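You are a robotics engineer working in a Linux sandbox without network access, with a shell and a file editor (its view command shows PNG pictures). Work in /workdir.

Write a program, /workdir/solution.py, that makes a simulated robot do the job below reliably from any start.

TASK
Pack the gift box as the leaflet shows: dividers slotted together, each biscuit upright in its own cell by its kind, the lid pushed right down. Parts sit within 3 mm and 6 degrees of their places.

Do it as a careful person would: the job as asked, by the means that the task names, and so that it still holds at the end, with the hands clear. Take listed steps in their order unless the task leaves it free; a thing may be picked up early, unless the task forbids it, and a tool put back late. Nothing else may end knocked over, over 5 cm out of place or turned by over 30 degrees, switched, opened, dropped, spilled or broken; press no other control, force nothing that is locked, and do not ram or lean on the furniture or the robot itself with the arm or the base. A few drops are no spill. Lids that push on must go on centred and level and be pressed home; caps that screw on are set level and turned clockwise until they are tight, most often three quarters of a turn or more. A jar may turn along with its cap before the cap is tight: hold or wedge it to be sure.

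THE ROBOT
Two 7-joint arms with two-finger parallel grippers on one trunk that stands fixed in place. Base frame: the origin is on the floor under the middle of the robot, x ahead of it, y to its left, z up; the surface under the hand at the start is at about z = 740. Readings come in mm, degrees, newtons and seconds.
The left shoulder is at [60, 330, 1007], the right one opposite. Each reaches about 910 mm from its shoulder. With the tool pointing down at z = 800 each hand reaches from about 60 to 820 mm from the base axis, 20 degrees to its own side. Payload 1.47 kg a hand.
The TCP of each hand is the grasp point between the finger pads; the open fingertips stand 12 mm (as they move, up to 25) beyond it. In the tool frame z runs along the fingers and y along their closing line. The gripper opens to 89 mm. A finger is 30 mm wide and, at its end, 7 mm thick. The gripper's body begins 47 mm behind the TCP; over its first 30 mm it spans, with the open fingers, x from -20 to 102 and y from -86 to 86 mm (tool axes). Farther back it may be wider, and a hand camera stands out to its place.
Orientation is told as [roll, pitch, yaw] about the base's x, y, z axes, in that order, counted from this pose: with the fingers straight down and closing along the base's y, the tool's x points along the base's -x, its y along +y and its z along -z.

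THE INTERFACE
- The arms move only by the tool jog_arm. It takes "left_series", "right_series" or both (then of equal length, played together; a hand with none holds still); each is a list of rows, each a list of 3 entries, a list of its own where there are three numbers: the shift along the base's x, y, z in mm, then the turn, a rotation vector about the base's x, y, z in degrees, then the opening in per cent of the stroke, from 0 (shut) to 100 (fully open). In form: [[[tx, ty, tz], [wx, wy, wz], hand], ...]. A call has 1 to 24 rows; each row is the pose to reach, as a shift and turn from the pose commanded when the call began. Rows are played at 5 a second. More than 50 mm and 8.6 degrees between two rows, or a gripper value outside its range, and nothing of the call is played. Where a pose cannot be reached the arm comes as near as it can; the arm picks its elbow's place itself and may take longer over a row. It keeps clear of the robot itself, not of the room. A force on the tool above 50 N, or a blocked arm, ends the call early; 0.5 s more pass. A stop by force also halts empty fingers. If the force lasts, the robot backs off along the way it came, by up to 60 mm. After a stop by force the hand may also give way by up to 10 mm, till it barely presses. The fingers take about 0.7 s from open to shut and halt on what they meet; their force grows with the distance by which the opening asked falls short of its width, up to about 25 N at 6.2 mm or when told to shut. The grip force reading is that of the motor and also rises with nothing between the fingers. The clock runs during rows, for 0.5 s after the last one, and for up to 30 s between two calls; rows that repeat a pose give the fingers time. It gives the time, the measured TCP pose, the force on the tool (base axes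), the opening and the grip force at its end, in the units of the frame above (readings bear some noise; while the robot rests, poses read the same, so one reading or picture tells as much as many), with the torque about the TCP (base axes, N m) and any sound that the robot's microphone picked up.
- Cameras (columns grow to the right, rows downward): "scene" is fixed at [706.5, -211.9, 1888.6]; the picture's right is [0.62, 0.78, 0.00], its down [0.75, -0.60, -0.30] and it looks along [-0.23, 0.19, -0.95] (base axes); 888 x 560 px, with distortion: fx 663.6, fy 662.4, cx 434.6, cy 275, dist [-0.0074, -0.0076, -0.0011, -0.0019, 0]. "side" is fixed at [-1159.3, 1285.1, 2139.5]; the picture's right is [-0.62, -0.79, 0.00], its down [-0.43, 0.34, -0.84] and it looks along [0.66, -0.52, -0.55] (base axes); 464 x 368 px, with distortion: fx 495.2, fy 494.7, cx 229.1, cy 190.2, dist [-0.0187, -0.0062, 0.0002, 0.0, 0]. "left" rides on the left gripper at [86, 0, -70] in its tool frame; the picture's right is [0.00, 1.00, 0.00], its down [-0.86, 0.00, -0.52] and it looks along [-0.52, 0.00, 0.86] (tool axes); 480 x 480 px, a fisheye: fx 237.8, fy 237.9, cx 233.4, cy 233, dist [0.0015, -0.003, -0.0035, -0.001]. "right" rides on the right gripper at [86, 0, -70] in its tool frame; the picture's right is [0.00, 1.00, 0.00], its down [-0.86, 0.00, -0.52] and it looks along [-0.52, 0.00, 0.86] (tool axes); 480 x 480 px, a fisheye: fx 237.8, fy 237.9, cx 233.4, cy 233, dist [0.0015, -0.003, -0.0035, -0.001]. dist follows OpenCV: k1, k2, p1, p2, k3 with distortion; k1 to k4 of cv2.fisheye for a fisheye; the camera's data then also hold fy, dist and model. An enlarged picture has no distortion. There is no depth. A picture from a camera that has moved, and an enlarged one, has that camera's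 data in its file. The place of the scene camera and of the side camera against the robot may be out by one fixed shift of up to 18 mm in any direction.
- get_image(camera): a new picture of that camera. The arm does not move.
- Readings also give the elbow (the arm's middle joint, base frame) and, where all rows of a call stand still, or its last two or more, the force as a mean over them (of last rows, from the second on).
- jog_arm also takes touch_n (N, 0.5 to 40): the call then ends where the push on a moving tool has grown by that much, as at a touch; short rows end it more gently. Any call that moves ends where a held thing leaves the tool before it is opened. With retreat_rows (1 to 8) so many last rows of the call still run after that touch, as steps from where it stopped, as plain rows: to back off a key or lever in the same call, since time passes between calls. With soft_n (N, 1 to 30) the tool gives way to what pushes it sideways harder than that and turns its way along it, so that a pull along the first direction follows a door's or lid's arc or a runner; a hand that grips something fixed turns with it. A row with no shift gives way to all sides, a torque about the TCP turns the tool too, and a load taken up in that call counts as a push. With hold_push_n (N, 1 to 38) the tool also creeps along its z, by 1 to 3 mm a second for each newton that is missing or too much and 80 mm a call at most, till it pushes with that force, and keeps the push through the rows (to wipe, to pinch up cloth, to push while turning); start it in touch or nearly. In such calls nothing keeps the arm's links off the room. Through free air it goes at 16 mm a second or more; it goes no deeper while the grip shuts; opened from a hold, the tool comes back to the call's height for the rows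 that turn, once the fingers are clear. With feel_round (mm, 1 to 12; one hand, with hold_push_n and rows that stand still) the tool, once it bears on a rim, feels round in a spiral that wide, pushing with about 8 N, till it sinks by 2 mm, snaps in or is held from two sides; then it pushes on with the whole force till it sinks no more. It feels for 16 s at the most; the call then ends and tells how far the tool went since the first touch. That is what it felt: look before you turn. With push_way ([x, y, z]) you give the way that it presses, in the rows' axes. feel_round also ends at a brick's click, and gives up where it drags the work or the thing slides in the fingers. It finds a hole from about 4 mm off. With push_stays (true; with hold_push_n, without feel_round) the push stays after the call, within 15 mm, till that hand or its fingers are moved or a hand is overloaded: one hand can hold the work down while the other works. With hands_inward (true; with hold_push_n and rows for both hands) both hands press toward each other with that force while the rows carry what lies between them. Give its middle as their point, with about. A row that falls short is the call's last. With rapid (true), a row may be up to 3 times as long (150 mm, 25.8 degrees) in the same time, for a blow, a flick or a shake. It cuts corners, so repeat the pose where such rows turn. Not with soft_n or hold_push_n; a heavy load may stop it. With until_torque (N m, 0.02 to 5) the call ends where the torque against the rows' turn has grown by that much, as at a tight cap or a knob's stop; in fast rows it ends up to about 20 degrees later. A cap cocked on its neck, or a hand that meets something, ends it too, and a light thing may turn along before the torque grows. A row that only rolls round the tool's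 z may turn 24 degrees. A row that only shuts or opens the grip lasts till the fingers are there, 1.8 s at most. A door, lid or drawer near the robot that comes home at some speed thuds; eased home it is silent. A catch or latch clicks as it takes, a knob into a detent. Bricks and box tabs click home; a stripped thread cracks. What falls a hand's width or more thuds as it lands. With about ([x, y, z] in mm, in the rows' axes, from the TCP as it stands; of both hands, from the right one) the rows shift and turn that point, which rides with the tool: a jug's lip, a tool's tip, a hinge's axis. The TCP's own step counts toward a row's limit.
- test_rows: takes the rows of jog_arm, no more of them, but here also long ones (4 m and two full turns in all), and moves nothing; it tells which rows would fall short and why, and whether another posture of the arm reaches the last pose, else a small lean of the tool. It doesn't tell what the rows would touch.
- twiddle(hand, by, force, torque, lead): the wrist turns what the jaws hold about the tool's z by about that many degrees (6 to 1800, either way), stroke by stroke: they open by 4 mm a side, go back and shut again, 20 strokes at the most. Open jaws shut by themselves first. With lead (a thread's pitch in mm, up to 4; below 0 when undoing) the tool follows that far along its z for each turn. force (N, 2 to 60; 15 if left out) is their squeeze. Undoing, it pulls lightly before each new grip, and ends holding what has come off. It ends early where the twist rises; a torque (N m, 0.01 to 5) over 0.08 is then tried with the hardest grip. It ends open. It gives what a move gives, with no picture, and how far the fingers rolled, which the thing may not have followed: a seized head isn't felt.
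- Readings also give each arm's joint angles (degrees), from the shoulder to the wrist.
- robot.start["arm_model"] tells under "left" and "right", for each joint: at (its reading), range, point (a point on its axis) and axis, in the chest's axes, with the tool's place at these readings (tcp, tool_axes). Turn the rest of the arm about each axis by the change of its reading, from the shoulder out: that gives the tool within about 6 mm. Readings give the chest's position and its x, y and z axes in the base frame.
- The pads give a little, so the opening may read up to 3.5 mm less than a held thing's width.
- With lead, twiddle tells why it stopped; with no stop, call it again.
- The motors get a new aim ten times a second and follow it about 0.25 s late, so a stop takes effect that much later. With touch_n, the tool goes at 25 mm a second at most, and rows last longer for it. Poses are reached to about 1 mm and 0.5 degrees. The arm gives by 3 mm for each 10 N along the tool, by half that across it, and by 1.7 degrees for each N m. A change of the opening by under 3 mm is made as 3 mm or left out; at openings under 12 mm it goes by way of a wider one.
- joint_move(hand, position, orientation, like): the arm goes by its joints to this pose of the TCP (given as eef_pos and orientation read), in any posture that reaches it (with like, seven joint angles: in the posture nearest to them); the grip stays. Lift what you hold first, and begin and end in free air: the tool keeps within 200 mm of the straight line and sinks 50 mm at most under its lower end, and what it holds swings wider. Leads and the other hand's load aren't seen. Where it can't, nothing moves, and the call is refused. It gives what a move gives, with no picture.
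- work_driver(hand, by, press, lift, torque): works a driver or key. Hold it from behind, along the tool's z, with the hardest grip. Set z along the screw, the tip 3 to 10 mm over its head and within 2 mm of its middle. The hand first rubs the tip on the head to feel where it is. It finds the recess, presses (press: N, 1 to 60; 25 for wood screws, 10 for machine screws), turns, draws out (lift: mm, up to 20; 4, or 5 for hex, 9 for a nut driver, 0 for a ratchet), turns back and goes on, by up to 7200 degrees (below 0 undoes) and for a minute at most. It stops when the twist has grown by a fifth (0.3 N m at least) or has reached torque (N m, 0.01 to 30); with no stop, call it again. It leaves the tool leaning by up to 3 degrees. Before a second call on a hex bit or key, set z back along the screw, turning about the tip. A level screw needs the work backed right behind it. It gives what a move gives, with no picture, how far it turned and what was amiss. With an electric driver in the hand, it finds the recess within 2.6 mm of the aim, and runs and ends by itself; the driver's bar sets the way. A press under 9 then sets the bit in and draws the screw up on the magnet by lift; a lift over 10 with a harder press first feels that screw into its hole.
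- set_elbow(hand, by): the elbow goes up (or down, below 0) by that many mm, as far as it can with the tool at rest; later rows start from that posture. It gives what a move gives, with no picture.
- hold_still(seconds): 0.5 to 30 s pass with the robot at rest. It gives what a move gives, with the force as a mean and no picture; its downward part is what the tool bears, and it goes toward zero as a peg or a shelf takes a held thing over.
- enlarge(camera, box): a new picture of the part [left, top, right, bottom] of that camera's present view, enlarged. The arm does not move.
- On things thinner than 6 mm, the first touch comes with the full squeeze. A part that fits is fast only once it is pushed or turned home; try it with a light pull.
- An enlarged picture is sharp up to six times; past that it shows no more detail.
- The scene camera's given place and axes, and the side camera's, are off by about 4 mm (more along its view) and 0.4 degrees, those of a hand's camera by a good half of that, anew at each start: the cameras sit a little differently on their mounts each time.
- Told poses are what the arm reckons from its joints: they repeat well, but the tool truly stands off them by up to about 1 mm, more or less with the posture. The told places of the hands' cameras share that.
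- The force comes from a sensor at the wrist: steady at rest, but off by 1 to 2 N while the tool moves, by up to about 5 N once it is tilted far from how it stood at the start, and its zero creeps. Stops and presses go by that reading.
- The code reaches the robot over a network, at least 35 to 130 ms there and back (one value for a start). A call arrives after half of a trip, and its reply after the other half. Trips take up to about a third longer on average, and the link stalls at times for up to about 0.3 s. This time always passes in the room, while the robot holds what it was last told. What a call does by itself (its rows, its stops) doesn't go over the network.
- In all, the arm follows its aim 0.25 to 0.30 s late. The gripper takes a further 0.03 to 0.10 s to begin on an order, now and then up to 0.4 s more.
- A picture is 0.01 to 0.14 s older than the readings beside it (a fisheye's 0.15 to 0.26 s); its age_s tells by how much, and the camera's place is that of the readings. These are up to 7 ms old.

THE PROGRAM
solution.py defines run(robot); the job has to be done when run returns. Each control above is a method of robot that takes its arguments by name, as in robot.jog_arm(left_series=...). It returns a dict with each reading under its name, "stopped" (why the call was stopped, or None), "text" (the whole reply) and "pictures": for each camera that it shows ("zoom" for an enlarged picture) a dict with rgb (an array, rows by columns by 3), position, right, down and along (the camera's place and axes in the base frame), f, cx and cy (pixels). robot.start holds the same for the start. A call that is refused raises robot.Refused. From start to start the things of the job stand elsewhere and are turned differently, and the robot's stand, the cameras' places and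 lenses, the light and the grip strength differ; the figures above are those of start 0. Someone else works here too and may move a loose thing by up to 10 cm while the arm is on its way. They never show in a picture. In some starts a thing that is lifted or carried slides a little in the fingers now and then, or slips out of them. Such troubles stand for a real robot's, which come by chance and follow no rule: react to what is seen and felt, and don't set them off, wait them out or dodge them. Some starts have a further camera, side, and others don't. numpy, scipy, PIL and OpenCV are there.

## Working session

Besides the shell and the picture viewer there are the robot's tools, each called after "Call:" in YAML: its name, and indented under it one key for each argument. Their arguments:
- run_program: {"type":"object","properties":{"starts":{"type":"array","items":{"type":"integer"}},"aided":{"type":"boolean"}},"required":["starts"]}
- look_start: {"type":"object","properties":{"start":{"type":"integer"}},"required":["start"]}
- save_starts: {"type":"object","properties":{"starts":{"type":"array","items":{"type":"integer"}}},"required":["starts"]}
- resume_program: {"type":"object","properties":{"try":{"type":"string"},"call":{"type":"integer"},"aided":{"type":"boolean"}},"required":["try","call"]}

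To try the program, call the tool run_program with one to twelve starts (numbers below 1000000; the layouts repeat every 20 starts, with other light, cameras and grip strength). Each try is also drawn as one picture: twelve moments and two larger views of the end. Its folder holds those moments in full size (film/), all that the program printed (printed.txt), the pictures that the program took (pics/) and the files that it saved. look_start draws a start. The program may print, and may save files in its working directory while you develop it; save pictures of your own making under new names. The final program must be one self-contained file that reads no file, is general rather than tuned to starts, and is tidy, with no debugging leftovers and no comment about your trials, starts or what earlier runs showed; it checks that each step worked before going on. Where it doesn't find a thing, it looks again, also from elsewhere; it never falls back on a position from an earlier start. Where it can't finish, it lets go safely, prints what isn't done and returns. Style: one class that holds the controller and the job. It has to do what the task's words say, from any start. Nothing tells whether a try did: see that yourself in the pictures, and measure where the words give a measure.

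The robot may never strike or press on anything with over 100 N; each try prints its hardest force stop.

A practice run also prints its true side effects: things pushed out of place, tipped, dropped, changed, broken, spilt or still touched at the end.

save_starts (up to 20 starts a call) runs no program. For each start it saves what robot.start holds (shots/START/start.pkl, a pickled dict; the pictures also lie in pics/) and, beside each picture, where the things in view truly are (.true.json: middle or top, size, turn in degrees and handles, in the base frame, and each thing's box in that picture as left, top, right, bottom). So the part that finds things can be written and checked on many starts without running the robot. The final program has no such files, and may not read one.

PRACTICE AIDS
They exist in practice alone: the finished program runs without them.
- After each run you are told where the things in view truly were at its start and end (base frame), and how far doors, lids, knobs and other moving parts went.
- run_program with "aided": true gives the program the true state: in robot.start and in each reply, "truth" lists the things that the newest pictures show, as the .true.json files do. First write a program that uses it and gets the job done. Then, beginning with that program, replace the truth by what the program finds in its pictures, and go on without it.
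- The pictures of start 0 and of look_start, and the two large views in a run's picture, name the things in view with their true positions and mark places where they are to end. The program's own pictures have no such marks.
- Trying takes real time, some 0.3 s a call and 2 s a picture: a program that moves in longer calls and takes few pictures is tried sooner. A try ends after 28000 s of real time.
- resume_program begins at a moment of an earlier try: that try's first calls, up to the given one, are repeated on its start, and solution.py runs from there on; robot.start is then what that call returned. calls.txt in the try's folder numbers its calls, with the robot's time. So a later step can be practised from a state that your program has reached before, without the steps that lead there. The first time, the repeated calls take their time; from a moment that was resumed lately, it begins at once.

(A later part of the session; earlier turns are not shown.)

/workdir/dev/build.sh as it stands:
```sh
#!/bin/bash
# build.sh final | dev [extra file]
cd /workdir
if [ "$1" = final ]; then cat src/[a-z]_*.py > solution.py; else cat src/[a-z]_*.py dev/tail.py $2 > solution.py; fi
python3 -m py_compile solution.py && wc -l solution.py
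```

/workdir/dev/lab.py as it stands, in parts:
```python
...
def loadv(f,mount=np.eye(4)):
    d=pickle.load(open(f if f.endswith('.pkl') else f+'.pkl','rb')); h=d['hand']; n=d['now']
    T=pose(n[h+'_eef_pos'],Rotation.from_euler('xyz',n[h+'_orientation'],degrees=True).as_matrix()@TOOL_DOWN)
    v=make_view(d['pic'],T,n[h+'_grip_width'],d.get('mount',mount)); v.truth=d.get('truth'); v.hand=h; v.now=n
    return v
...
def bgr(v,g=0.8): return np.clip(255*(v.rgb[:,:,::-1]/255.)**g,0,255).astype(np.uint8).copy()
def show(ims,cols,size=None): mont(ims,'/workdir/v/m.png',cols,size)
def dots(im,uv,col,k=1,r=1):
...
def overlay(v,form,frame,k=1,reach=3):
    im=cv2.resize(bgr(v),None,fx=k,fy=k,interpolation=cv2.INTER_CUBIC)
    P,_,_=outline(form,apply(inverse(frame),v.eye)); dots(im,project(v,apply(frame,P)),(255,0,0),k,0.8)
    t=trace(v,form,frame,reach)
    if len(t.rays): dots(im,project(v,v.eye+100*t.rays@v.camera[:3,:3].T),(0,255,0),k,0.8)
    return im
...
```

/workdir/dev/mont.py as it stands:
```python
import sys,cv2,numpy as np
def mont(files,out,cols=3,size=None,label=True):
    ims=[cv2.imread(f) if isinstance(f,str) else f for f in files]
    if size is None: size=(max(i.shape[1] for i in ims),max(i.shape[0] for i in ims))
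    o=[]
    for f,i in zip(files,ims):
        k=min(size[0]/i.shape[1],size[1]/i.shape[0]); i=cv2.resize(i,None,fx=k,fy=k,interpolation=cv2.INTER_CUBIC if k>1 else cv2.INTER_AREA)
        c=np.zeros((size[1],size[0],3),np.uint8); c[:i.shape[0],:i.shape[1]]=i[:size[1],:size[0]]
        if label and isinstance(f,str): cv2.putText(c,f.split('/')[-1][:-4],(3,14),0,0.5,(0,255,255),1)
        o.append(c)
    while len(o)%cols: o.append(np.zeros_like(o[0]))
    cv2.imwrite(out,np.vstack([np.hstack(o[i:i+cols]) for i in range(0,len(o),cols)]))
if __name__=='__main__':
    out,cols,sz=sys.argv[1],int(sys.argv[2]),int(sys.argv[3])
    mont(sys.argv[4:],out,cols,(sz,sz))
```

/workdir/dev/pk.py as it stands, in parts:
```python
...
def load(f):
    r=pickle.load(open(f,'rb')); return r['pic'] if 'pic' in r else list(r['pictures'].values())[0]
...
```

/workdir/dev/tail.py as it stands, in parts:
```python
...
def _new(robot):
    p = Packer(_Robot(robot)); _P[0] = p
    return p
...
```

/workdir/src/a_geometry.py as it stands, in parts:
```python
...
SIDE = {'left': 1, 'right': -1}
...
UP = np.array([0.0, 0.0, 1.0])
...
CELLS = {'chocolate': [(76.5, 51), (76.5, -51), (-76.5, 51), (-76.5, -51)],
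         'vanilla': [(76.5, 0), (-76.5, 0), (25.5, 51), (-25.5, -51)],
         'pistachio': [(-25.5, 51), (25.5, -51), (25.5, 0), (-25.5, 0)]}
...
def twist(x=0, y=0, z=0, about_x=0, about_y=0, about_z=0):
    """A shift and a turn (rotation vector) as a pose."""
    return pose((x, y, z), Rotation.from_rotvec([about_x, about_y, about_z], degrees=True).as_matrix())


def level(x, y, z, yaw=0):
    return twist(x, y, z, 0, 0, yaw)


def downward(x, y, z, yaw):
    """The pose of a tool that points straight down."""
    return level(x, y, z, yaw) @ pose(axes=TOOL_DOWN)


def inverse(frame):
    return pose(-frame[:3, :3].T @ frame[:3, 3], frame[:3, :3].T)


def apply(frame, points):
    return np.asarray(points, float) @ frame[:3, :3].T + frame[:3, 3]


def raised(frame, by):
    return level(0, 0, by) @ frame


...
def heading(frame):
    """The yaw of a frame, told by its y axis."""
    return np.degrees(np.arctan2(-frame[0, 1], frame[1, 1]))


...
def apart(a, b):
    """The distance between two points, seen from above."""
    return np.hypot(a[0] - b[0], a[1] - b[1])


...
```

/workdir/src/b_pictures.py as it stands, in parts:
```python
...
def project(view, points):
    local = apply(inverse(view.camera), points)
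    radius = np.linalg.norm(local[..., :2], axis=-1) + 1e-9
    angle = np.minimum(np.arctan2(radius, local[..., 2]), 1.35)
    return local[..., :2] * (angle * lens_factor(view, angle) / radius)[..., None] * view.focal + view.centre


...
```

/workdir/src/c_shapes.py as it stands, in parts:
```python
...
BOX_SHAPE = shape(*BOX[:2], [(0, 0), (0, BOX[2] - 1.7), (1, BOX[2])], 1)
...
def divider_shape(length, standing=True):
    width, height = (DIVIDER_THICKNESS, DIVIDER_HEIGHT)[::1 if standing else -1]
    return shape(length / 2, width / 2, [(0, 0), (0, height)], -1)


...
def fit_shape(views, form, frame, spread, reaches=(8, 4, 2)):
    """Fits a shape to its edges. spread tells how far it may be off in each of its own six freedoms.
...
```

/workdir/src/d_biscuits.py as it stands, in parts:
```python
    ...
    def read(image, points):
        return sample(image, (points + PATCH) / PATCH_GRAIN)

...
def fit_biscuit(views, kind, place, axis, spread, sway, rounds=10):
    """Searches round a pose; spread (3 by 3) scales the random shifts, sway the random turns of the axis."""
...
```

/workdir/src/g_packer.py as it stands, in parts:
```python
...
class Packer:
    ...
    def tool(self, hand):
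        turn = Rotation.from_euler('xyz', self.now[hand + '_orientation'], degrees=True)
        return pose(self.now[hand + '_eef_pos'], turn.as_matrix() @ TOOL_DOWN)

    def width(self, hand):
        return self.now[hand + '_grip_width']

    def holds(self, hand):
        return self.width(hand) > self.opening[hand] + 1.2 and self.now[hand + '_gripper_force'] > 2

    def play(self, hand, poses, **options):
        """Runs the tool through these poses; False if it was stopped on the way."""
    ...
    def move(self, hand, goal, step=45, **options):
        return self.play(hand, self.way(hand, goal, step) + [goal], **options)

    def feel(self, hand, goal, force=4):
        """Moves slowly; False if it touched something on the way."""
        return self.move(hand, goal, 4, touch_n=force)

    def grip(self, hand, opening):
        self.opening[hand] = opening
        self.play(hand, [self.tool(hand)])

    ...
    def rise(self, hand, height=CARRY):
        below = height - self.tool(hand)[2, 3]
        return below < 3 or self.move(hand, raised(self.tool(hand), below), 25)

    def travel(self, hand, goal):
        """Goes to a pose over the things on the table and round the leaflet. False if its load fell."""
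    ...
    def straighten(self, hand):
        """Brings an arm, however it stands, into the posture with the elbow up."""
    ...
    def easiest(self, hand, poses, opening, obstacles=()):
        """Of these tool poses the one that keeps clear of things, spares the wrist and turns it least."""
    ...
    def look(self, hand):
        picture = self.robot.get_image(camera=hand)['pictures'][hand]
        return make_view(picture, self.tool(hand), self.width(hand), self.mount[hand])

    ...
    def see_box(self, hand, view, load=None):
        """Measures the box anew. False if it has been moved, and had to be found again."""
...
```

```bash
cd /workdir; f(){ sed 's/stopped in row/STOP/; s/the force on the tool changed.*/touch/' | cut -c1-${1:-210}; }; echo == 45; head -30 runs/019_start45/log.txt | tail -24 | f; echo == 47; tail -8 runs/019_start47/log.txt | f 330; echo == 51; tail -8 runs/019_start51/log.txt | f 330; echo == 56;  tail -12 runs/019_start56/log.txt | f 330
```

```text
== 45
   0.0 > get_ready
   0.0 > straighten right
   2.0 < straighten = None
   2.0 > straighten left
   4.0 < straighten = None
   5.4   look v1 call 4 left T(500.6 315.2 1060.0|89.9 t0.1) w 88.9
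   9.6   look v2 call 7 right T(499.9 -45.3 1060.2|-90.0 t0.1) w 88.9
   9.6 > find_box right v2
   9.6   fit_shape [v2] S212 T(529.8 -247.8 740.0|93.0 t0.0) = T(528.9 -248.8 748.6|93.7 t0.0)
   9.6   seek_frame v2 = T(528.9 -248.8 748.6|93.7 t0.0)
   9.6 < find_box = None
   9.6 > calibrate left
  13.2   call 9 left [513.3, -192.9, 964.7] [-0.2, -0.1, 2.2] F [0.0, 0.1, 0.0] M [-0.02, 0.01, 0.0] w 88.9  left hand out of reach, approached as far as the arm can: row 14 (row 14: the arm is stret
== 47
 365.4 > take_biscuit left B(vanilla [652.6 300.2 760.4] t0 s0.73)
 366.9   call 260 left [652.5, 299.8, 787.9] [0.0, 0.1, -60.0] F [0.2, -0.2, 0.1] M [0.03, 0.02, 0.0] w 58.4 
 368.9 > pinch left 40
 372.0 < pinch = True
 372.0   look v76 call 264 left T(652.5 299.7 787.9|-60.0 t0.1) w 38.8 HELD pistachio [-72.4 -92.   21.8] yaw 4.0 tilt 0 F 8.8
 373.6 < take_biscuit = [ 0.3  0.  27.5]
 373.6 > place_biscuit left vanilla [ 0.3  0.  27.5] [-25.50 -51]
 373.6   call 266 left [507.9, -33.7, 843.3] [-0.5, -0.2, -67.3] F [0.6, -0.4, -0.4] M [0.06, 0.1, 0.01] w 38.8  left hand out of reach, approached as far as the arm can: row 9 (row 9: joint 1, 7 at its 
== 51
 273.9 > take_biscuit left B(chocolate [624.3 364.6 765. ] t0 s0.68)
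 275.4   call 192 left [624.4, 365.3, 792.2] [-0.1, 0.0, 120.0] F [-0.2, 0.2, 0.0] M [-0.04, -0.02, 0.01] w 57.6 
 277.4 > pinch left 40
 279.4 < pinch = True
 279.4   look v60 call 195 left T(624.5 365.0 792.5|120.0 t0.5) w 40.0 HELD vanilla s [  4.4 142.7  26.5] yaw -49.0 tilt 0 F 7.7
 280.7 < take_biscuit = [ 0.4  0.  27.5]
 280.7 > place_biscuit left chocolate [ 0.4  0.  27.5] [-76.50 -51]
 280.7   call 197 left [585.0, -54.3, 841.5] [-0.2, -0.1, 85.6] F [-0.1, -0.2, -0.2] M [0.03, -0.03, -0.01] w 40.0  left hand out of reach, approached as far as the arm can: row 10 (row 10: joint 1 at its e
== 56
 391.4   fit_shape [v77] S212 T(539.3 44.3 740.0|162.5 t0.0) = T(539.6 44.7 740.0|162.6 t0.0)
 391.4 < see_box = True
 391.4   fit_biscuit [v77] vanilla [499.4   3.1 813.7] = B(vanilla [500.5   3.7 813.7] t0 s0.83)
 393.0   call 264 left [498.8, 2.9, 793.5] [0.0, 0.1, 72.4] F [0.0, 0.1, -0.5] M [-0.01, 0.0, 0.0] w 40.0 
 398.6   look v78 call 267 left T(498.6 2.1 899.4|72.4 t0.1) w 47.2
 398.6 < place_biscuit = True
 398.6 > find_biscuit left vanilla
 402.9   look v79 call 270 left T(470.0 386.9 1060.6|89.8 t0.2) w 58.0
 402.9   seek_biscuits v79 = [[chocolate [732.2 179.8 768. ]] [None [230.2 197.8 768. ]] [pistachio [402.2 213.8 768. ]] [pistachio [650.2 219.8 768. ]] [pistachio [570.2 223.8 768. ]] [None [702.2 251.8 768. ]] [pistachio [478.2 255.8 768. ]] [None [110.2 271.8 768. ]] [None [148.2 327.8 768. ]] [None [144.2 347.8 768. ]] [vani
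 402.9   fit_biscuit [v79] vanilla [826.2 361.8 764. ] = B(vanilla [825.9 357.5 764. ] t0 s0.47)
 402.9 > measure_biscuit left vanilla [825.9 357.5 764. ]
 402.9   call 271 left [775.2, 361.3, 863.3] [0.3, -0.1, -123.8] F [0.1, 0.3, -0.3] M [-0.04, 0.02, -0.02] w 58.0  left hand out of reach, approached as far as the arm can: row 19 (row 19: the arm is stret
```

```bash
cd /workdir; f(){ sed 's/stopped in row/STOP/; s/the force on the tool changed.*/touch/' | cut -c1-${1:-210}; }; echo == 44; grep "sits =\|HELD\|> insert\|touch\|stopped" runs/019_start44/log.txt | tail -14 | f 150; echo == 48; awk '/> insert_divider right 153/,0' runs/019_start48/log.txt | grep "HELD\|S153\|S212\|call [0-9]* right \[" | head -12 | f 170
```

```text
== 44
 120.3   look v22 call 72 right T(455.7 54.5 833.5|-10.5 t0.3) w 2.4 HELD short div [ 1.7  0.1 26.5] yaw -0.5 tilt 0 F 24.1
 120.3   call 73 right [458.5, 53.9, 780.0] [-0.2, -0.1, -10.6] F [0.3, 0.1, 0.5] M [-0.02, -0.05, 0.0] w 2.4 STOP 16 (right hand): touch
 124.8   call 74 right [458.5, 54.5, 780.1] [-0.2, -0.1, -10.5] F [-0.1, 0.0, 0.8] M [0.0, -0.05, 0.0] w 2.4 STOP 2 (right hand): touch
 128.7 < divider_sits = True
 141.6 > insert_divider right 153.00 T(0.1 0.0 34.8|-0.0 t0.0) T(51.0 0.0 4.0|90.0 t0.0)
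 144.7   look v26 call 88 right T(463.4 105.1 832.3|-10.4 t0.2) w 2.4 HELD short div [ 2.3 -0.6 23.3] yaw 0.4 tilt 0 F 24.6
 144.7   call 89 right [468.8, 103.8, 778.9] [0.2, 0.0, -10.4] F [-0.3, 0.4, 0.7] M [-0.02, -0.01, 0.0] w 2.4 STOP 16 (right hand): touch
 149.2   call 90 right [468.9, 103.7, 778.9] [0.2, 0.0, -10.4] F [0.0, 0.3, 0.5] M [-0.02, 0.01, -0.01] w 2.4 STOP 2 (right hand): touch
 152.9 < divider_sits = True
 166.4 > insert_divider right 153.00 T(0.1 0.0 35.8|-0.0 t0.0) T(-51.0 0.0 4.0|90.0 t0.0)
 169.3   look v30 call 104 right T(446.6 4.2 833.3|-10.6 t0.0) w 2.4 HELD short div [ 1.7  0.5 23.3] yaw -0.4 tilt 0 F 24.3
 169.3   call 105 right [450.9, 4.2, 779.7] [0.0, -0.1, -10.6] F [0.1, -0.1, 0.5] M [0.0, 0.04, 0.0] w 2.4 STOP 16 (right hand): touch
 173.8   call 106 right [451.0, 4.2, 779.7] [0.0, -0.1, -10.6] F [0.3, 0.1, 0.2] M [-0.01, 0.04, 0.0] w 2.4 STOP 2 (right hand): touch
 177.6 < divider_sits = False
== 48
 113.2   look v21 call 69 right T(429.9 90.3 832.8|-1.2 t0.2) w 2.4 HELD short div [-1.1 -0.4 22.8] yaw 0.2 tilt 0 F 20.3
 113.2   fit_shape [v21] S212 T(430.5 90.0 740.0|88.8 t0.0) = T(430.2 90.3 740.0|88.8 t0.0)
 113.2   fit_shape [v21] S153 T(430.2 90.4 797.5|-1.2 t0.2) = T(427.5 90.7 797.5|-1.4 t0.2)
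 113.2   call 70 right [433.0, 89.9, 820.3] [-0.1, 2.6, -0.8] F [0.1, -1.1, 1.8] M [0.06, -0.17, -0.05] w 2.4 STOP 4 (right hand): touch
 117.2   look v22 call 73 right T(432.3 89.8 833.7|-1.3 t0.2) w 2.4 HELD short div [-0.8  0.2 23.7] yaw 0.3 tilt 0 F 20.9
 117.2   fit_shape [v22] S212 T(430.2 90.3 740.0|88.8 t0.0) = T(430.3 90.7 740.0|88.8 t0.0)
 117.2   fit_shape [v22] S153 T(429.9 90.2 798.4|-1.5 t0.2) = T(428.2 90.6 798.4|-1.7 t0.2)
 117.2   call 74 right [434.6, 90.2, 820.1] [0.1, 2.5, -0.7] F [-0.1, -0.7, 0.7] M [0.08, -0.03, -0.02] w 2.4 STOP 5 (right hand): touch
 121.2   look v23 call 77 right T(433.8 90.6 833.3|-0.7 t0.2) w 2.4 HELD short div [-0.3  0.4 23.3] yaw -0.3 tilt 0 F 20.3
 121.2   fit_shape [v23] S212 T(430.3 90.7 740.0|88.8 t0.0) = T(429.9 90.6 740.0|88.9 t0.0)
 121.2   fit_shape [v23] S153 T(429.7 91.3 798.0|-1.1 t0.2) = T(428.2 91.2 798.0|-1.1 t0.2)
 121.2   call 78 right [436.3, 90.6, 820.5] [-0.1, 2.8, -0.7] F [0.2, -0.4, 0.6] M [0.06, -0.07, 0.0] w 2.4 STOP 5 (right hand): touch
```

```bash
cd /workdir/dev; cat > t5.py <<'E'
from lab import *
ims=[]
def tr(v,name,near):
    t=min([t for t in v.truth if name in t['name']],key=lambda t:np.linalg.norm(np.subtract(t['centre'],near)))
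    return level(*t['centre'],t['yaw'])@level(0,0,-12)
for s,n in ((48,20),(48,21),(44,25),(44,26),(44,31)):
    v=loadv(f'/workdir/runs/019_start{s}/v{n}'); F=tr(v,'short',v.tool[:3,3])
    im=overlay(v,divider_shape(153),F,5,3)
    e=min([apply(F,(x,0,24)) for x in(-76.5,76.5)],key=lambda p:apart(p,v.eye)); u=np.int32(project(v,e)*5)
    ims.append(im[max(u[1]-150,0):u[1]+150,u[0]-130:u[0]+130])
show(ims,5,(300,340))
a=cv2.imread('/workdir/v/m.png')
b=np.hstack([cv2.resize(bgr(loadv(f'/workdir/runs/019_start{s}/v{n}')),(500,500)) for s,n in((45,2),(56,79),(44,31))])
cv2.imwrite('/workdir/v/m.png',np.vstack([a[:,:1500],b]))
E
python3 t5.py; grep "seek_biscuits v79" ../runs/019_start56/log.txt; python3 - <<'E'
import pickle
d=pickle.load(open('/workdir/shots/0/start.pkl','rb'))
for h in('left','right'): print([j['range'] for j in d['arm_model'][h]['joints']] if 'joints' in d['arm_model'][h] else d['arm_model'][h])
for s,ns in((47,(35,41,47,53,59,65,71,76)),(51,(40,48,54,60))):
  for n in ns:
    x=pickle.load(open(f'/workdir/runs/019_start{s}/v{n}.pkl','rb'))['now']; print(s,n,x['left_eef_pos'],x['left_joint angles'])
E
```

```text
 402.9   seek_biscuits v79 = [[chocolate [732.2 179.8 768. ]] [None [230.2 197.8 768. ]] [pistachio [402.2 213.8 768. ]] [pistachio [650.2 219.8 768. ]] [pistachio [570.2 223.8 768. ]] [None [702.2 251.8 768. ]] [pistachio [478.2 255.8 768. ]] [None [110.2 271.8 768. ]] [None [148.2 327.8 768. ]] [None [144.2 347.8 768. ]] [vanilla [826.2 361.8 768. ]]]
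{'at': [-92.81, -20.74, 72.16, 114.98, 20.67, 72.78, 151.8], 'range': [[-175.0, 175.0], [-116.0, 118.0], [-175.0, 175.0], [-3.0, 181.0], [-175.0, 175.0], [-95.0, 178.0], [-175.0, 175.0]], 'point': [[60.0, 330.0, 0.0], [60.0, 330.0, 0.0], [65.1, 226.4, 274.0], [114.3, 243.8, 279.7], [434.5, 384.4, 247.4], [434.5, 384.4, 247.4], [501.4, 420.2, 150.3]], 'axis': [[0.0, 0.0, -1.0], [-0.9988, -0.0491, 0.0], [-0.0174, 0.3537, -0.9352], [-0.3496, 0.8741, 0.3371], [-0.8418, -0.4511, 0.2966], [-0.4723, 0.8814, 0.0], [0.0005, 0.0003, 1.0]], 'slides': [False, False, False, False, False, False, False], 'tcp': [501.3, 420.2, 0.5], 'tool_axes': [[-1.0, 0.0002, 0.0005], [0.0002, 1.0, -0.0003], [-0.0005, -0.0003, -1.0]]}
{'at': [29.91, 0.47, 3.87, 109.59, -0.03, 69.94, -146.24], 'range': [[-175.0, 175.0], [-116.0, 118.0], [-175.0, 175.0], [-3.0, 181.0], [-175.0, 175.0], [-95.0, 178.0], [-175.0, 175.0]], 'point': [[60.0, -330.0, 0.0], [60.0, -330.0, 0.0], [62.1, -328.8, 293.0], [105.7, -299.6, 292.6], [395.2, -106.0, 247.9], [395.2, -106.0, 247.9], [458.4, -63.7, 150.9]], 'axis': [[0.0, 0.0, 1.0], [-0.4986, 0.8668, 0.0], [0.0071, 0.0041, 1.0], [-0.5559, 0.8312, 0.0006], [0.7807, 0.5224, -0.343], [-0.5561, 0.8311, 0.0], [0.0, 0.0, -1.0]], 'slides': [False, False, False, False, False, False, False], 'tcp': [458.4, -63.7, 1.1], 'tool_axes': [[-1.0, -0.0004, 0.0], [-0.0004, 1.0, 0.0], [0.0, 0.0, -1.0]]}
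47 35 [556.6, 89.2, 841.7] [157.9, -38.5, -123.2, 104.9, -37.9, 58.0, -16.4]
47 41 [596.5, -4.1, 841.6] [175.2, -53.3, -124.6, 80.9, -45.1, 69.1, -11.0]
47 47 [417.0, 30.2, 842.1] [148.3, -35.5, -102.9, 124.8, -43.8, 55.1, 4.1]
47 53 [455.7, -64.4, 841.8] [168.7, -55.9, -105.3, 101.1, -57.9, 71.5, 12.5]
47 59 [577.5, 42.2, 841.2] [156.4, -71.8, -95.0, 91.1, -72.1, 84.8, -91.0]
47 65 [435.9, -17.7, 842.3] [157.7, -51.8, -101.3, 112.7, -56.8, 67.8, 102.7]
47 71 [510.6, 67.9, 841.8] [145.1, -78.0, -85.9, 108.8, -77.4, 89.9, 7.1]
47 76 [652.5, 299.7, 787.9] [130.2, -87.0, -88.7, 91.4, -87.0, 91.3, 161.7]
51 40 [503.2, 375.9, 793.1] [104.0, -37.8, -108.6, 130.1, -50.6, 48.7, -30.3]
51 48 [479.7, 125.6, 1060.4] [119.6, -27.5, -77.0, 103.1, -26.7, 84.2, -43.1]
51 54 [310.4, 393.1, 793.2] [47.4, -52.0, -74.5, 165.5, -64.7, 57.1, -19.4]
51 60 [624.5, 365.0, 792.5] [126.0, -54.4, -116.1, 100.8, -55.7, 62.9, -30.2]
```

View /workdir/v/m.png

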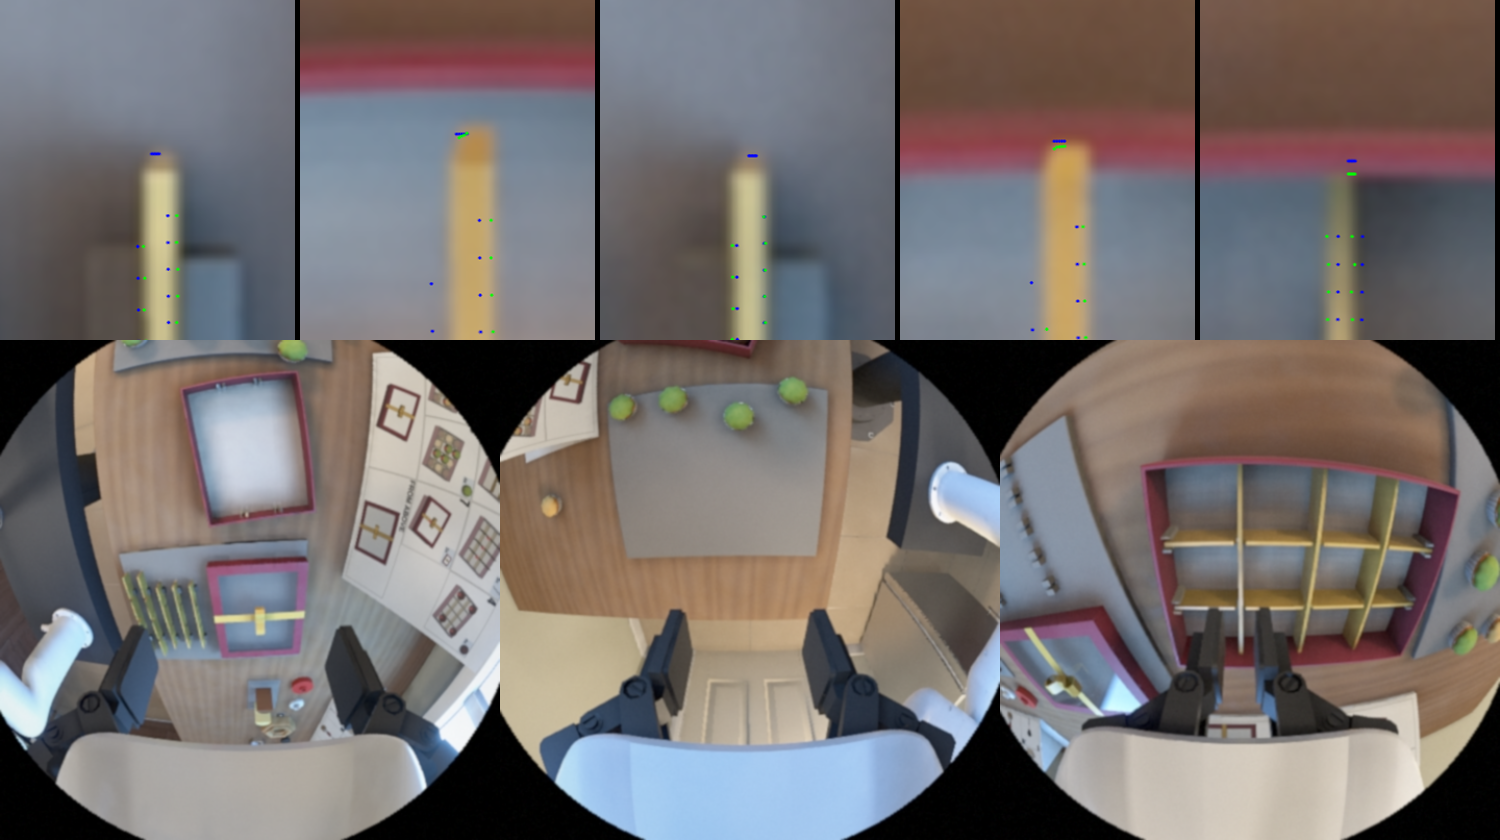

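```bash
cd /workdir/dev; cat > moved.py <<'E'
import pickle,glob,sys,re,numpy as np,json
for r in sys.argv[1:]:
    print('==',r)
    log=open(r+'/log.txt').read()
    for m in re.finditer(r'< measure_biscuit = (.*)',log): print(m[1].replace('B(','')[:4]+' '+' '.join(m[1].split('[')[-1].split()[:3]).replace(']',''),end=' | ')
    print()
E
python3 moved.py ../runs/019_start{41,47,51,53,56}; grep "seek_biscuits" ../runs/019_start56/log.txt | sed 's/\[None [^]]*\]\]//g; s/ 768\. //g; s/\.[0-9]//g' | cut -c1-330; python3 - <<'E'
import pickle
for n in (1,3,4,5,6):
    d=pickle.load(open(f'/workdir/runs/019_start56/v{n}.pkl','rb'))
    print([(t['name'][:4],t['centre']) for t in d['truth'] if 'van' in t['name']])
E
ls /workdir/shots; python3 - <<'E'
import json
for f in __import__('glob').glob('/workdir/shots/16/pics/*true.json'):
    d=json.load(open(f)); d=d if isinstance(d,list) else d.get('things',d)
    print(f,[(t['name'][:4],t.get('centre')) for t in d if 'van' in t['name']])
E
```

```text
== ../runs/019_start41
choc 549.3 467.3 765.9 | choc 456.3 494.3 766.1 | choc 354.3 506.7 766.5 | choc 254. 504.4 765.6 | vani 436.9 387.8 766.2 | vani 327.5 375.4 766.6 | vani 254.9 401.9 766.6 | vani 719.4 407.4 757.2 | pist 439.7 303. 765.9 | pist 535.9 281.4 765.8 | pist 363.3 300.7 765.8 | pist 287.5 298.3 766. | 
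== ../runs/019_start47
choc 502.7 373.2 765.8 | choc 436.5 404.7 766.6 | choc 586.5 372.6 765.1 | choc 302.4 384.7 765.2 | vani 502.8 288.7 766.3 | vani 426.4 287.9 767. | vani 346.9 299.2 766.6 | vani 652.6 300.2 760.4 | 
== ../runs/019_start51
choc 437.2 369.5 766.2 | choc 502.8 375.9 765.4 | choc 309.9 392.8 765.9 | choc 624.3 364.6 765. | 
== ../runs/019_start53
choc 440.5 403.8 766.1 | choc 516.2 402.1 766.2 | choc 367.7 425.5 766. | choc 288.2 405.5 766.2 | vani 439.8 318.3 766.8 | vani 538.1 329.9 767.6 | vani 373.3 357.3 767.1 | vani 287.6 320.1 766.9 | pist 443.9 222.5 766.4 | pist 549.8 211.3 766.5 | pist 363.2 234.5 765.9 | pist 263.6 228.5 766.1 | 
== ../runs/019_start56
choc 466.6 444.5 765.1 | None None | choc 540. 403. 764.6 | choc 373.3 477.8 765.1 | choc 702.5 429.2 758.9 | vani 478.6 339.1 765.7 | vani 554. 338.9 765.8 | vani 372.6 301.7 765.8 | 
 181   seek_biscuits v31 = [[chocolate [732 179]]  [pistachio [402 213]] [pistachio [650 221]] [pistachio [570 223]]  [pistachio [476 257]]  [vanilla [370 305]]  [vanilla [476 343]] [vanilla [552 343]] [vanilla [826 361]] ]
 208   seek_biscuits v37 = [[chocolate [732 180]]  [pistachio [402 214]] [pistachio [650 220]] [pistachio [570 222]]  [pistachio [478 256]]  [vanilla [370 306]]  [vanilla [476 344]] [vanilla [552 344]]  [vanilla [826 360]]]
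 218   seek_biscuits v40 = [[chocolate [730 179]]  [pistachio [402 213]] [pistachio [650 221]] [pistachio [570 223]]  [pistachio [476 257]]  [vanilla [370 305]]  [vanilla [476 343]] [vanilla [552 343]]  [vanilla [824 361]]]
 246   seek_biscuits v46 = [[chocolate [732 179]]  [pistachio [402 213]] [pistachio [650 221]] [pistachio [570 223]]  [pistachio [478 257]]  [vanilla [370 305]]  [vanilla [476 343]] [vanilla [552 343]]  [vanilla [826 361]]]
 276   seek_biscuits v52 = [[chocolate [731 178]]  [pistachio [403 212]] [pistachio [649 220]] [pistachio [569 222]]  [pistachio [477 256]]  [vanilla [369 306]]  [vanilla [475 342]] [vanilla [551 344]]  [vanilla [825 360]]]
 279   seek_biscuits v53 = [[chocolate [812 173]] [chocolate [732 177]] [pistachio [650 219]]   [vanilla [476 343]] [vanilla [552 343]] [vanilla [828 361]] [chocolate [706 421]]]
 308   seek_biscuits v59 = [[chocolate [730 178]]  [pistachio [402 212]] [pistachio [650 220]] [pistachio [570 222]]  [pistachio [478 256]]  [vanilla [370 304]]  [vanilla [476 342]] [vanilla [552 342]]  [vanilla [824 360]]]
 344   seek_biscuits v67 = [[chocolate [731 179]]  [pistachio [403 213]] [pistachio [651 221]] [pistachio [571 223]]  [pistachio [477 257]]  [vanilla [371 305]]  [vanilla [553 343]]  [vanilla [827 361]] ]
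 372   seek_biscuits v73 = [[chocolate [732.  178]]  [pistachio [404.  212]] [pistachio [652.  220]] [pistachio [570.  222]]  [pistachio [478.  256]]   [vanilla [372.  304]]   [vanilla [826.  360]]]
 402   seek_biscuits v79 = [[chocolate [732 179]]  [pistachio [402 213]] [pistachio [650 219]] [pistachio [570 223]]  [pistachio [478 255]]    [vanilla [826 361]]]
[('vani', [371.0, 303.0, 766.0]), ('vani', [477.0, 340.0, 766.0]), ('vani', [553.0, 340.0, 766.0])]
[('vani', [371.0, 303.0, 766.0]), ('vani', [477.0, 340.0, 766.0]), ('vani', [553.0, 340.0, 766.0])]
[('vani', [371.0, 303.0, 766.0]), ('vani', [477.0, 340.0, 766.0]), ('vani', [553.0, 340.0, 766.0])]
[('vani', [371.0, 303.0, 766.0]), ('vani', [477.0, 340.0, 766.0]), ('vani', [553.0, 340.0, 766.0])]
[('vani', [371.0, 303.0, 766.0]), ('vani', [477.0, 340.0, 766.0]), ('vani', [553.0, 340.0, 766.0])]
0
1
10
11
12
13
14
15
16
17
18
19
2
3
4
5
6
7
8
9
/workdir/shots/16/pics/000_side.true.json [('vani', [371.0, 303.0, 766.0]), ('vani', [477.0, 340.0, 766.0]), ('vani', [553.0, 340.0, 766.0])]
/workdir/shots/16/pics/000_scene.true.json [('vani', [371.0, 303.0, 766.0]), ('vani', [477.0, 340.0, 766.0]), ('vani', [553.0, 340.0, 766.0])]
/workdir/shots/16/pics/000_right.true.json [('vani', [371.0, 303.0, 766.0]), ('vani', [477.0, 340.0, 766.0]), ('vani', [553.0, 340.0, 766.0])]
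/workdir/shots/16/pics/000_left.true.json [('vani', [371.0, 303.0, 766.0]), ('vani', [477.0, 340.0, 766.0]), ('vani', [553.0, 340.0, 766.0])]
```

```bash
cd /workdir/dev; cat > held.py <<'E'
import sys,re,numpy as np
for r in sys.argv[1:]:
    out=[]
    for l in open(r+'/log.txt'):
        m=re.search(r'look v(\d+).*HELD (\w+).*\[(.*)\] yaw (\S+) tilt (\S+) F (\S+)',l)
        if m:
            p=np.array(m[3].split(),float)
            if np.linalg.norm(p[:2])>30: continue
            z=23 if m[2] in('long','short') else 27.5
            if abs(p[2]-z)>1.5 or abs(p[0])>2 or float(m[5])>2: out.append(f'v{m[1]} {m[2][:4]} {p} t{m[5]}')
        if 'thud' in l or 'left the' in l or 'leaves' in l or 'slip' in l: out.append(l[:200])
    print(r[-7:],*out,sep=' | ')
E
python3 held.py ../runs/019_start*; awk '/> put_lid_on/,0' ../runs/019_start41/log.txt | cut -c1-200;  awk '/> put_lid_on/,0' ../runs/019_start53/log.txt | cut -c1-200; grep -h "pinch left" -A3 ../runs/019_start{41,53,47}/log.txt | grep -o "w [0-9.]* HELD.* F [0-9.]*" | awk '{printf "%s/%s ", $2, $NF}'
```

```text
start41 | v41 choc [-2.3  0.5 28.3] t0 | v43 choc [-2.2  0.3 28.3] t0 | v66 vani [-2.3 -0.  28.2] t0 | v84 pist [-2.2  0.6 27.4] t0 | v109 gift [-1.6  0.  97. ] t0
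start44 | v21 shor [ 2.  -0.4 26.8] t1 | v22 shor [ 1.7  0.1 26.5] t0 | v26 shor [ 2.3 -0.6 23.3] t0
start45
start47 | v25 shor [ 2.2  0.4 23.4] t0 | v40 choc [-2.1  0.2 27.3] t0 | v65 vani [-2.4  0.5 28.3] t0
start48
start51 | v25 shor [ 2.3 -0.3 24.2] t0
start53 | v34 choc [-2.2 -0.3 27.6] t0 | v46 choc [-2.4  0.3 28.1] t0 | v47 choc [-3.6 -0.3 27.2] t0 | v53 choc [-2.4  0.4 27.9] t0 | v65 shor [-25.8  -1.5  86.3] t0 | v70 vani [-2.2 -0.1 28.9] t0 | v71 vani [-1.9  0.8 29.1] t0 | v83 pist [-3.1 -0.2 29. ] t0 | v95 pist [-2.4 -0.7 28. ] t0 | v101 pist [-2.5 -0.1 27.3] t1 | v107 gift [ 0.2 -1.3 97.6] t0
start56 | v43 choc [-0.6  0.3 25.4] t0 | v44 choc [-0.1  0.1 25.8] t0 | v50 choc [-2.8  1.3 26.4] t1 | v63 vani [-2.7  1.1 27.3] t0 | v65 vani [-3.4  1.3 27.3] t1 | v71 vani [-2.5  1.  27.2] t0 | v76 vani [-2.3  0.6 27.5] t0
 557.5 > put_lid_on right T(-0.6 -0.2 51.2|-0.1 t0.4)
 559.5   look v109 call 374 right T(480.0 106.1 858.0|-91.9 t0.3) w 18.1 HELD gift box [-1.6  0.  97. ] yaw -0.1 tilt 0 F 27.7
 559.5   fit_shape [v109] S220 T(479.8 105.8 806.8|-91.8 t0.2) = T(480.4 105.8 806.8|-91.8 t0.3)
 560.9   call 376 right [480.2, 104.9, 811.9] [-0.3, 0.4, -92.2] F [1.3, 0.8, 3.5] M [-0.26, 0.11, 0.12] w 18.1 
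 563.4   call 377 right [479.9, 104.8, 812.1] [-0.2, 0.4, -92.2] F [0.3, 0.8, 1.0] M [-0.24, 0.07, -0.06] w 18.1 stopped in row 3 (right hand): the force on the tool changed by as much as was asked; t
 567.2   look v110 call 380 right T(479.4 104.6 900.4|-92.3 t0.5) w 40.1
 567.2 < put_lid_on = True
 567.2 < pack_lid = None
 540.9 > put_lid_on right T(-0.6 -0.3 51.4|0.1 t0.4)
 543.8   look v107 call 365 right T(424.3 50.1 858.6|-11.4 t0.1) w 18.1 HELD gift box [ 0.2 -1.3 97.6] yaw 0.4 tilt 0 F 24.7
 543.8   fit_shape [v107] S220 T(425.0 49.8 807.2|-11.5 t0.5) = T(425.1 50.2 807.7|-11.5 t0.7)
 545.2   call 367 right [424.1, 50.5, 812.0] [-0.4, 0.1, -11.0] F [0.0, -0.6, 0.3] M [-0.03, -0.06, -0.04] w 18.1 stopped in row 9 (right hand): the force on the tool changed by as much as was asked; 
 547.9   call 368 right [424.2, 50.6, 812.0] [-0.4, 0.1, -11.0] F [-0.2, -0.4, 1.0] M [-0.03, -0.03, 0.06] w 18.1 stopped in row 4 (right hand): the force on the tool changed by as much as was asked; 
 552.4   look v108 call 371 right T(424.1 50.4 899.8|-11.1 t0.4) w 40.1
 552.4 < put_lid_on = True
 552.4 < pack_lid = None
40.9/5.7 40.5/7.1 40.5/5.8 39.1/11.6 40.5/5.6 40.1/11.6 39.5/11.5 39.1/11.7 40.1/5.8 40.5/5.6 40.5/6.0 39.5/12.0 40.5/6.6 40.1/5.2 40.1/5.2 40.5/6.4 40.5/6.5 40.1/5.2 40.5/5.2 39.1/12.3 40.1/5.9 39.5/12.9 40.5/5.1 39.5/12.9 40.4/5.1 40.4/5.9 40.0/11.4 38.8/11.4 39.6/5.4 40.4/6.4 40.0/5.3 38.8/8.8 
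```

```bash
cd /workdir/dev; awk '/look v20/,/look v23/' ../runs/019_start44/log.txt | sed 's/the force on the tool changed.*/touch/' | cut -c1-180; cat > placed.py <<'E'
from lab import *
import re
allE=[]
for r in sys.argv[1:]:
    L=open(r+'/log.txt').read().split('\n'); E=[]
    for i,l in enumerate(L):
        if '< place_biscuit = True' not in l: continue
        j=max(k for k in range(i) if '> place_biscuit' in L[k])
        n=int([re.search(r'look v(\d+)',x)[1] for x in L[j:i] if 'look v' in x][-1])
        rel=[x for x in L[j:i] if re.search(r'call \d+ \w+ \[',x)][-1]
        a=re.findall(r'\[(.*?)\]',rel); tcp=np.array(a[0].split(','),float); yaw=float(a[1].split(',')[2])
        d=pickle.load(open(f'{r}/v{n}.pkl','rb')); T=d['truth']
        if not T: continue
        tb=[t for t in T if t['name']=='gift box'][0]
        v=loadv(f'{r}/v{n}'); box=fit_shape([v],BOX_SHAPE,d['box'],(10,10,0,0,0,5))
        if box is None: box=d['box']
        TB=level(*tb['centre'],heading(box))
        t=min([t for t in T if 'bisc' in t['name']],key=lambda t:apart(t['centre'],tcp))
        if apart(t['centre'],tcp)>15: continue
        p=apply(inverse(TB),t['centre'])[:2]; cell=min([c for k in CELLS.values() for c in k],key=lambda c:apart(c,p))
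        e=TB[:2,:2]@(p-cell); R=downward(0,0,0,yaw)[:2,:2]
        aim=tcp[:2]-apply(box,(*cell,0))[:2]
        E.append([*(R.T@e),*(R.T@aim)])
    E=np.array(E)
    if len(E): print(r[-7:],len(E),'err tool xy mean',E[:,:2].mean(0),'sd',E[:,:2].std(0),'max',np.linalg.norm(E[:,:2],axis=1).max().round(1),'| tcp-cell mean',E[:,2:].mean(0),'sd',E[:,2:].std(0),'| err-tcp',(E[:,:2]-E[:,2:]).mean(0),(E[:,:2]-E[:,2:]).std(0))
E
python3 placed.py ../runs/014_start43 ../runs/019_start{41,47,51,53,56}
```

```text
 104.3   look v20 call 62 right T(397.5 -240.5 830.1|-89.6 t0.4) w 20.0
 104.3   fit_shape [v20] S153 T(397.5 -240.4 750.0|-89.7 t0.0) = T(398.0 -241.8 750.0|-89.9 t0.0)
 105.7   call 64 right [397.7, -241.4, 785.0] [0.0, 0.1, -90.2] F [0.2, 0.0, 0.1] M [0.01, 0.02, 0.0] w 20.0 
 110.5 < take_divider = T(-0.4 0.0 34.9|-0.0 t0.0)
 110.5 < fetch_divider = T(-0.4 0.0 34.9|-0.0 t0.0)
 110.5 > insert_divider right 153.00 T(-0.4 0.0 34.9|-0.0 t0.0) T(0.0 0.0 4.0|90.0 t0.0)
 113.6   look v21 call 68 right T(451.8 55.1 831.8|-10.6 t0.5) w 2.4 HELD short div [ 2.  -0.4 26.8] yaw -0.4 tilt 1 F 25.0
 113.6 > see_box right v21
 113.6   fit_shape [v21] S212 T(453.3 54.7 740.0|79.3 t0.0) = T(453.3 54.8 740.0|79.4 t0.0)
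 113.6 < see_box = True
 113.6   fit_shape [v21] S153 T(452.5 54.9 796.9|-10.6 t0.5) = T(450.2 55.2 796.9|-10.7 t0.5)
 113.6 > lower_divider right 153.00 T(1.9 -0.1 34.9|0.1 t0.0) T(453.3 54.8 744.0|-10.6 t0.0)
 113.6   call 69 right [455.7, 54.5, 782.8] [0.2, 0.2, -10.5] F [0.0, 0.0, 0.8] M [-0.01, 0.01, 0.0] w 2.4 stopped in row 16 (right hand): touch
 117.8 < lower_divider = False
 120.3   look v22 call 72 right T(455.7 54.5 833.5|-10.5 t0.3) w 2.4 HELD short div [ 1.7  0.1 26.5] yaw -0.5 tilt 0 F 24.1
 120.3 > see_box right v22
 120.3   fit_shape [v22] S212 T(453.3 54.8 740.0|79.4 t0.0) = T(454.5 54.7 740.0|79.5 t0.0)
 120.3 < see_box = True
 120.3   fit_shape [v22] S153 T(453.7 54.8 798.6|-10.6 t0.3) = T(452.0 55.1 798.6|-10.7 t0.3)
 120.3 > lower_divider right 153.00 T(3.7 -0.3 34.9|0.2 t0.0) T(454.5 54.7 744.0|-10.5 t0.0)
 120.3   call 73 right [458.5, 53.9, 780.0] [-0.2, -0.1, -10.6] F [0.3, 0.1, 0.5] M [-0.02, -0.05, 0.0] w 2.4 stopped in row 16 (right hand): touch
 124.8   call 74 right [458.5, 54.5, 780.1] [-0.2, -0.1, -10.5] F [-0.1, 0.0, 0.8] M [0.0, -0.05, 0.0] w 2.4 stopped in row 2 (right hand): touch
 126.0 < lower_divider = True
 128.7   look v23 call 77 right T(458.5 53.8 841.4|-10.5 t0.2) w 16.0
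start43 10 err tool xy mean [-0.64 -0.4 ] sd [0.62 0.85] max 2.0 | tcp-cell mean [0.32 0.04] sd [0.89 0.44] | err-tcp [-0.96 -0.44] [0.76 0.82]
start41 10 err tool xy mean [-1.    0.54] sd [0.92 0.91] max 3.1 | tcp-cell mean [-0.23 -0.12] sd [0.75 0.65] | err-tcp [-0.77  0.66] [1.06 1.31]
start47 6 err tool xy mean [-0.73  0.27] sd [1.1  0.55] max 2.7 | tcp-cell mean [-0.04 -0.65] sd [0.62 0.55] | err-tcp [-0.69  0.92] [1.13 0.75]
start51 3 err tool xy mean [0.07 0.09] sd [1.56 0.8 ] max 2.5 | tcp-cell mean [-0.2  -0.34] sd [0.83 0.59] | err-tcp [0.28 0.43] [0.78 0.52]
start53 10 err tool xy mean [-1.34 -0.47] sd [0.62 0.61] max 2.2 | tcp-cell mean [0.16 0.24] sd [0.76 0.49] | err-tcp [-1.5  -0.71] [0.81 0.82]
start56 6 err tool xy mean [-0.4  -0.22] sd [0.67 0.65] max 1.5 | tcp-cell mean [0.4  0.27] sd [0.46 1.  ] | err-tcp [-0.8  -0.49] [0.55 1.29]
```

```bash
cd /workdir; grep "mount\|> pack_lid" -B1 runs/019_start53/log.txt | cut -c1-150; grep "look v10[23]" runs/019_start53/log.txt | cut -c1-100; python3 - <<'E'
import pickle,numpy as np
np.set_printoptions(precision=6,suppress=True)
M={}
for n in (100,104):
    d=pickle.load(open(f'/workdir/runs/019_start53/v{n}.pkl','rb')); M[d['hand']]=d['mount'].tolist(); b=d['box'].tolist()
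open('/workdir/dev/st53.py','w').write(f'\nMOUNT={M}\nBOX0={b}\n')
print(M.keys())
E
cat > dev/x_nudge.py <<'E'

def run(robot):
    p=_new(robot); h='left'
    p.mount={k:np.array(v) for k,v in MOUNT.items()}; p.box=np.array(BOX0)
    p.opening={k:p.width(k) for k in SIDE}
    p.straighten(h)
    def meas(kind,cell):
        c=apply(p.box,(*cell,20))
        p.travel(h,downward(c[0],c[1],850,90)@twist(-60))
        v=p.look(h); p.see_box(h,v); c=apply(p.box,(*cell,20))
        b=fit_biscuit([v],kind,c,UP,np.diag([2,2,0]),0,6)
        return b, apply(inverse(p.box),b.place)[:2]-cell
    p.grip(h,0)
    for kind,cell,d,F in (('pistachio',(25.5,0),(2,0),3),('pistachio',(-25.5,0),(0,2),3),('chocolate',(76.5,51),(3,3),3),('vanilla',(76.5,0),(3,0),2),('vanilla',(25.5,51),(0,3),5),('chocolate',(-76.5,51),(-2,0),4)):
        b,e0=meas(kind,cell)
        top=downward(*b.place[:2],776+24.4,90)
        p.travel(h,raised(top,30)); p.move(h,raised(top,2.5),10)
        sh=p.box[:3,:3]@(*d,0)
        p.play(h,[p.tool(h)]*4,hold_push_n=F); z1=p.tool(h)[:3,3]; f1=p.now[h+'_force']
        T=p.tool(h)
        p.play(h,[level(*sh*k/4)@T for k in (1,2,3,4,4)],hold_push_n=F); z2=p.tool(h)[:3,3]; f2=p.now[h+'_force']
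        p.move(h,raised(p.tool(h),10),5)
        b,e1=meas(kind,cell)
        print(kind,cell,'asked',d,F,'before',e0,'moved',e1-e0,'z',z1[2],z2[2],'tcp',p.box[:3,:3].T@(z2-z1),f1,f2)
    for kind,cell,turn in (('pistachio',(25.5,0),0),('vanilla',(76.5,0),0)):
        b,e0=meas(kind,cell)
        p.opening[h]=48
        g=p.easiest(h,[downward(*b.place[:2],768.8+24,heading(p.box)+t) for t in (0,180)],50)
        p.travel(h,raised(g,45)); p.move(h,raised(g,10)); p.feel(h,g)
        for o in (40,36,33,30):
            p.grip(h,o); print(o,p.width(h),p.now[h+'_gripper_force'],p.now[h+'_force'],p.tool(h)[2,3])
            if p.now[h+'_gripper_force']>5: break
        p.move(h,raised(g,30),10); print('lifted',p.holds(h),p.width(h),p.now[h+'_gripper_force'],p.now['stopped']); p.look(h)
        p.move(h,raised(g,1),10); p.grip(h,48); p.rise(h)
E
cat dev/st53.py dev/x_nudge.py > /tmp/x.py; dev/build.sh dev /tmp/x.py
```

```text
  30.8   look v6 call 16 left T(423.6 52.0 864.9|-82.2 t0.1) w 88.7
  30.8   mount [-0.44 -0.46 -2.13] [-0.22 -0.14 -0.02] T(423.4 50.7 740.0|168.1 t0.0) 0.97
--
  50.1   look v10 call 25 right T(423.3 50.9 864.7|91.2 t0.0) w 88.7
  50.1   mount [ 1.92 -0.27 -0.99] [-0.16 -0.15 -0.03] T(423.2 52.8 740.0|168.3 t0.0) 1.0
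--
 520.1 < pack_biscuits = None
 520.1 > pack_lid
 520.1   look v102 call 349 left T(450.4 43.4 900.3|169.1 t0.3) w 46.7
 526.3   look v103 call 352 right T(415.0 -1.4 930.1|-100.8 t0.0) w 16.0
dict_keys(['left', 'right'])
1086 solution.py
```

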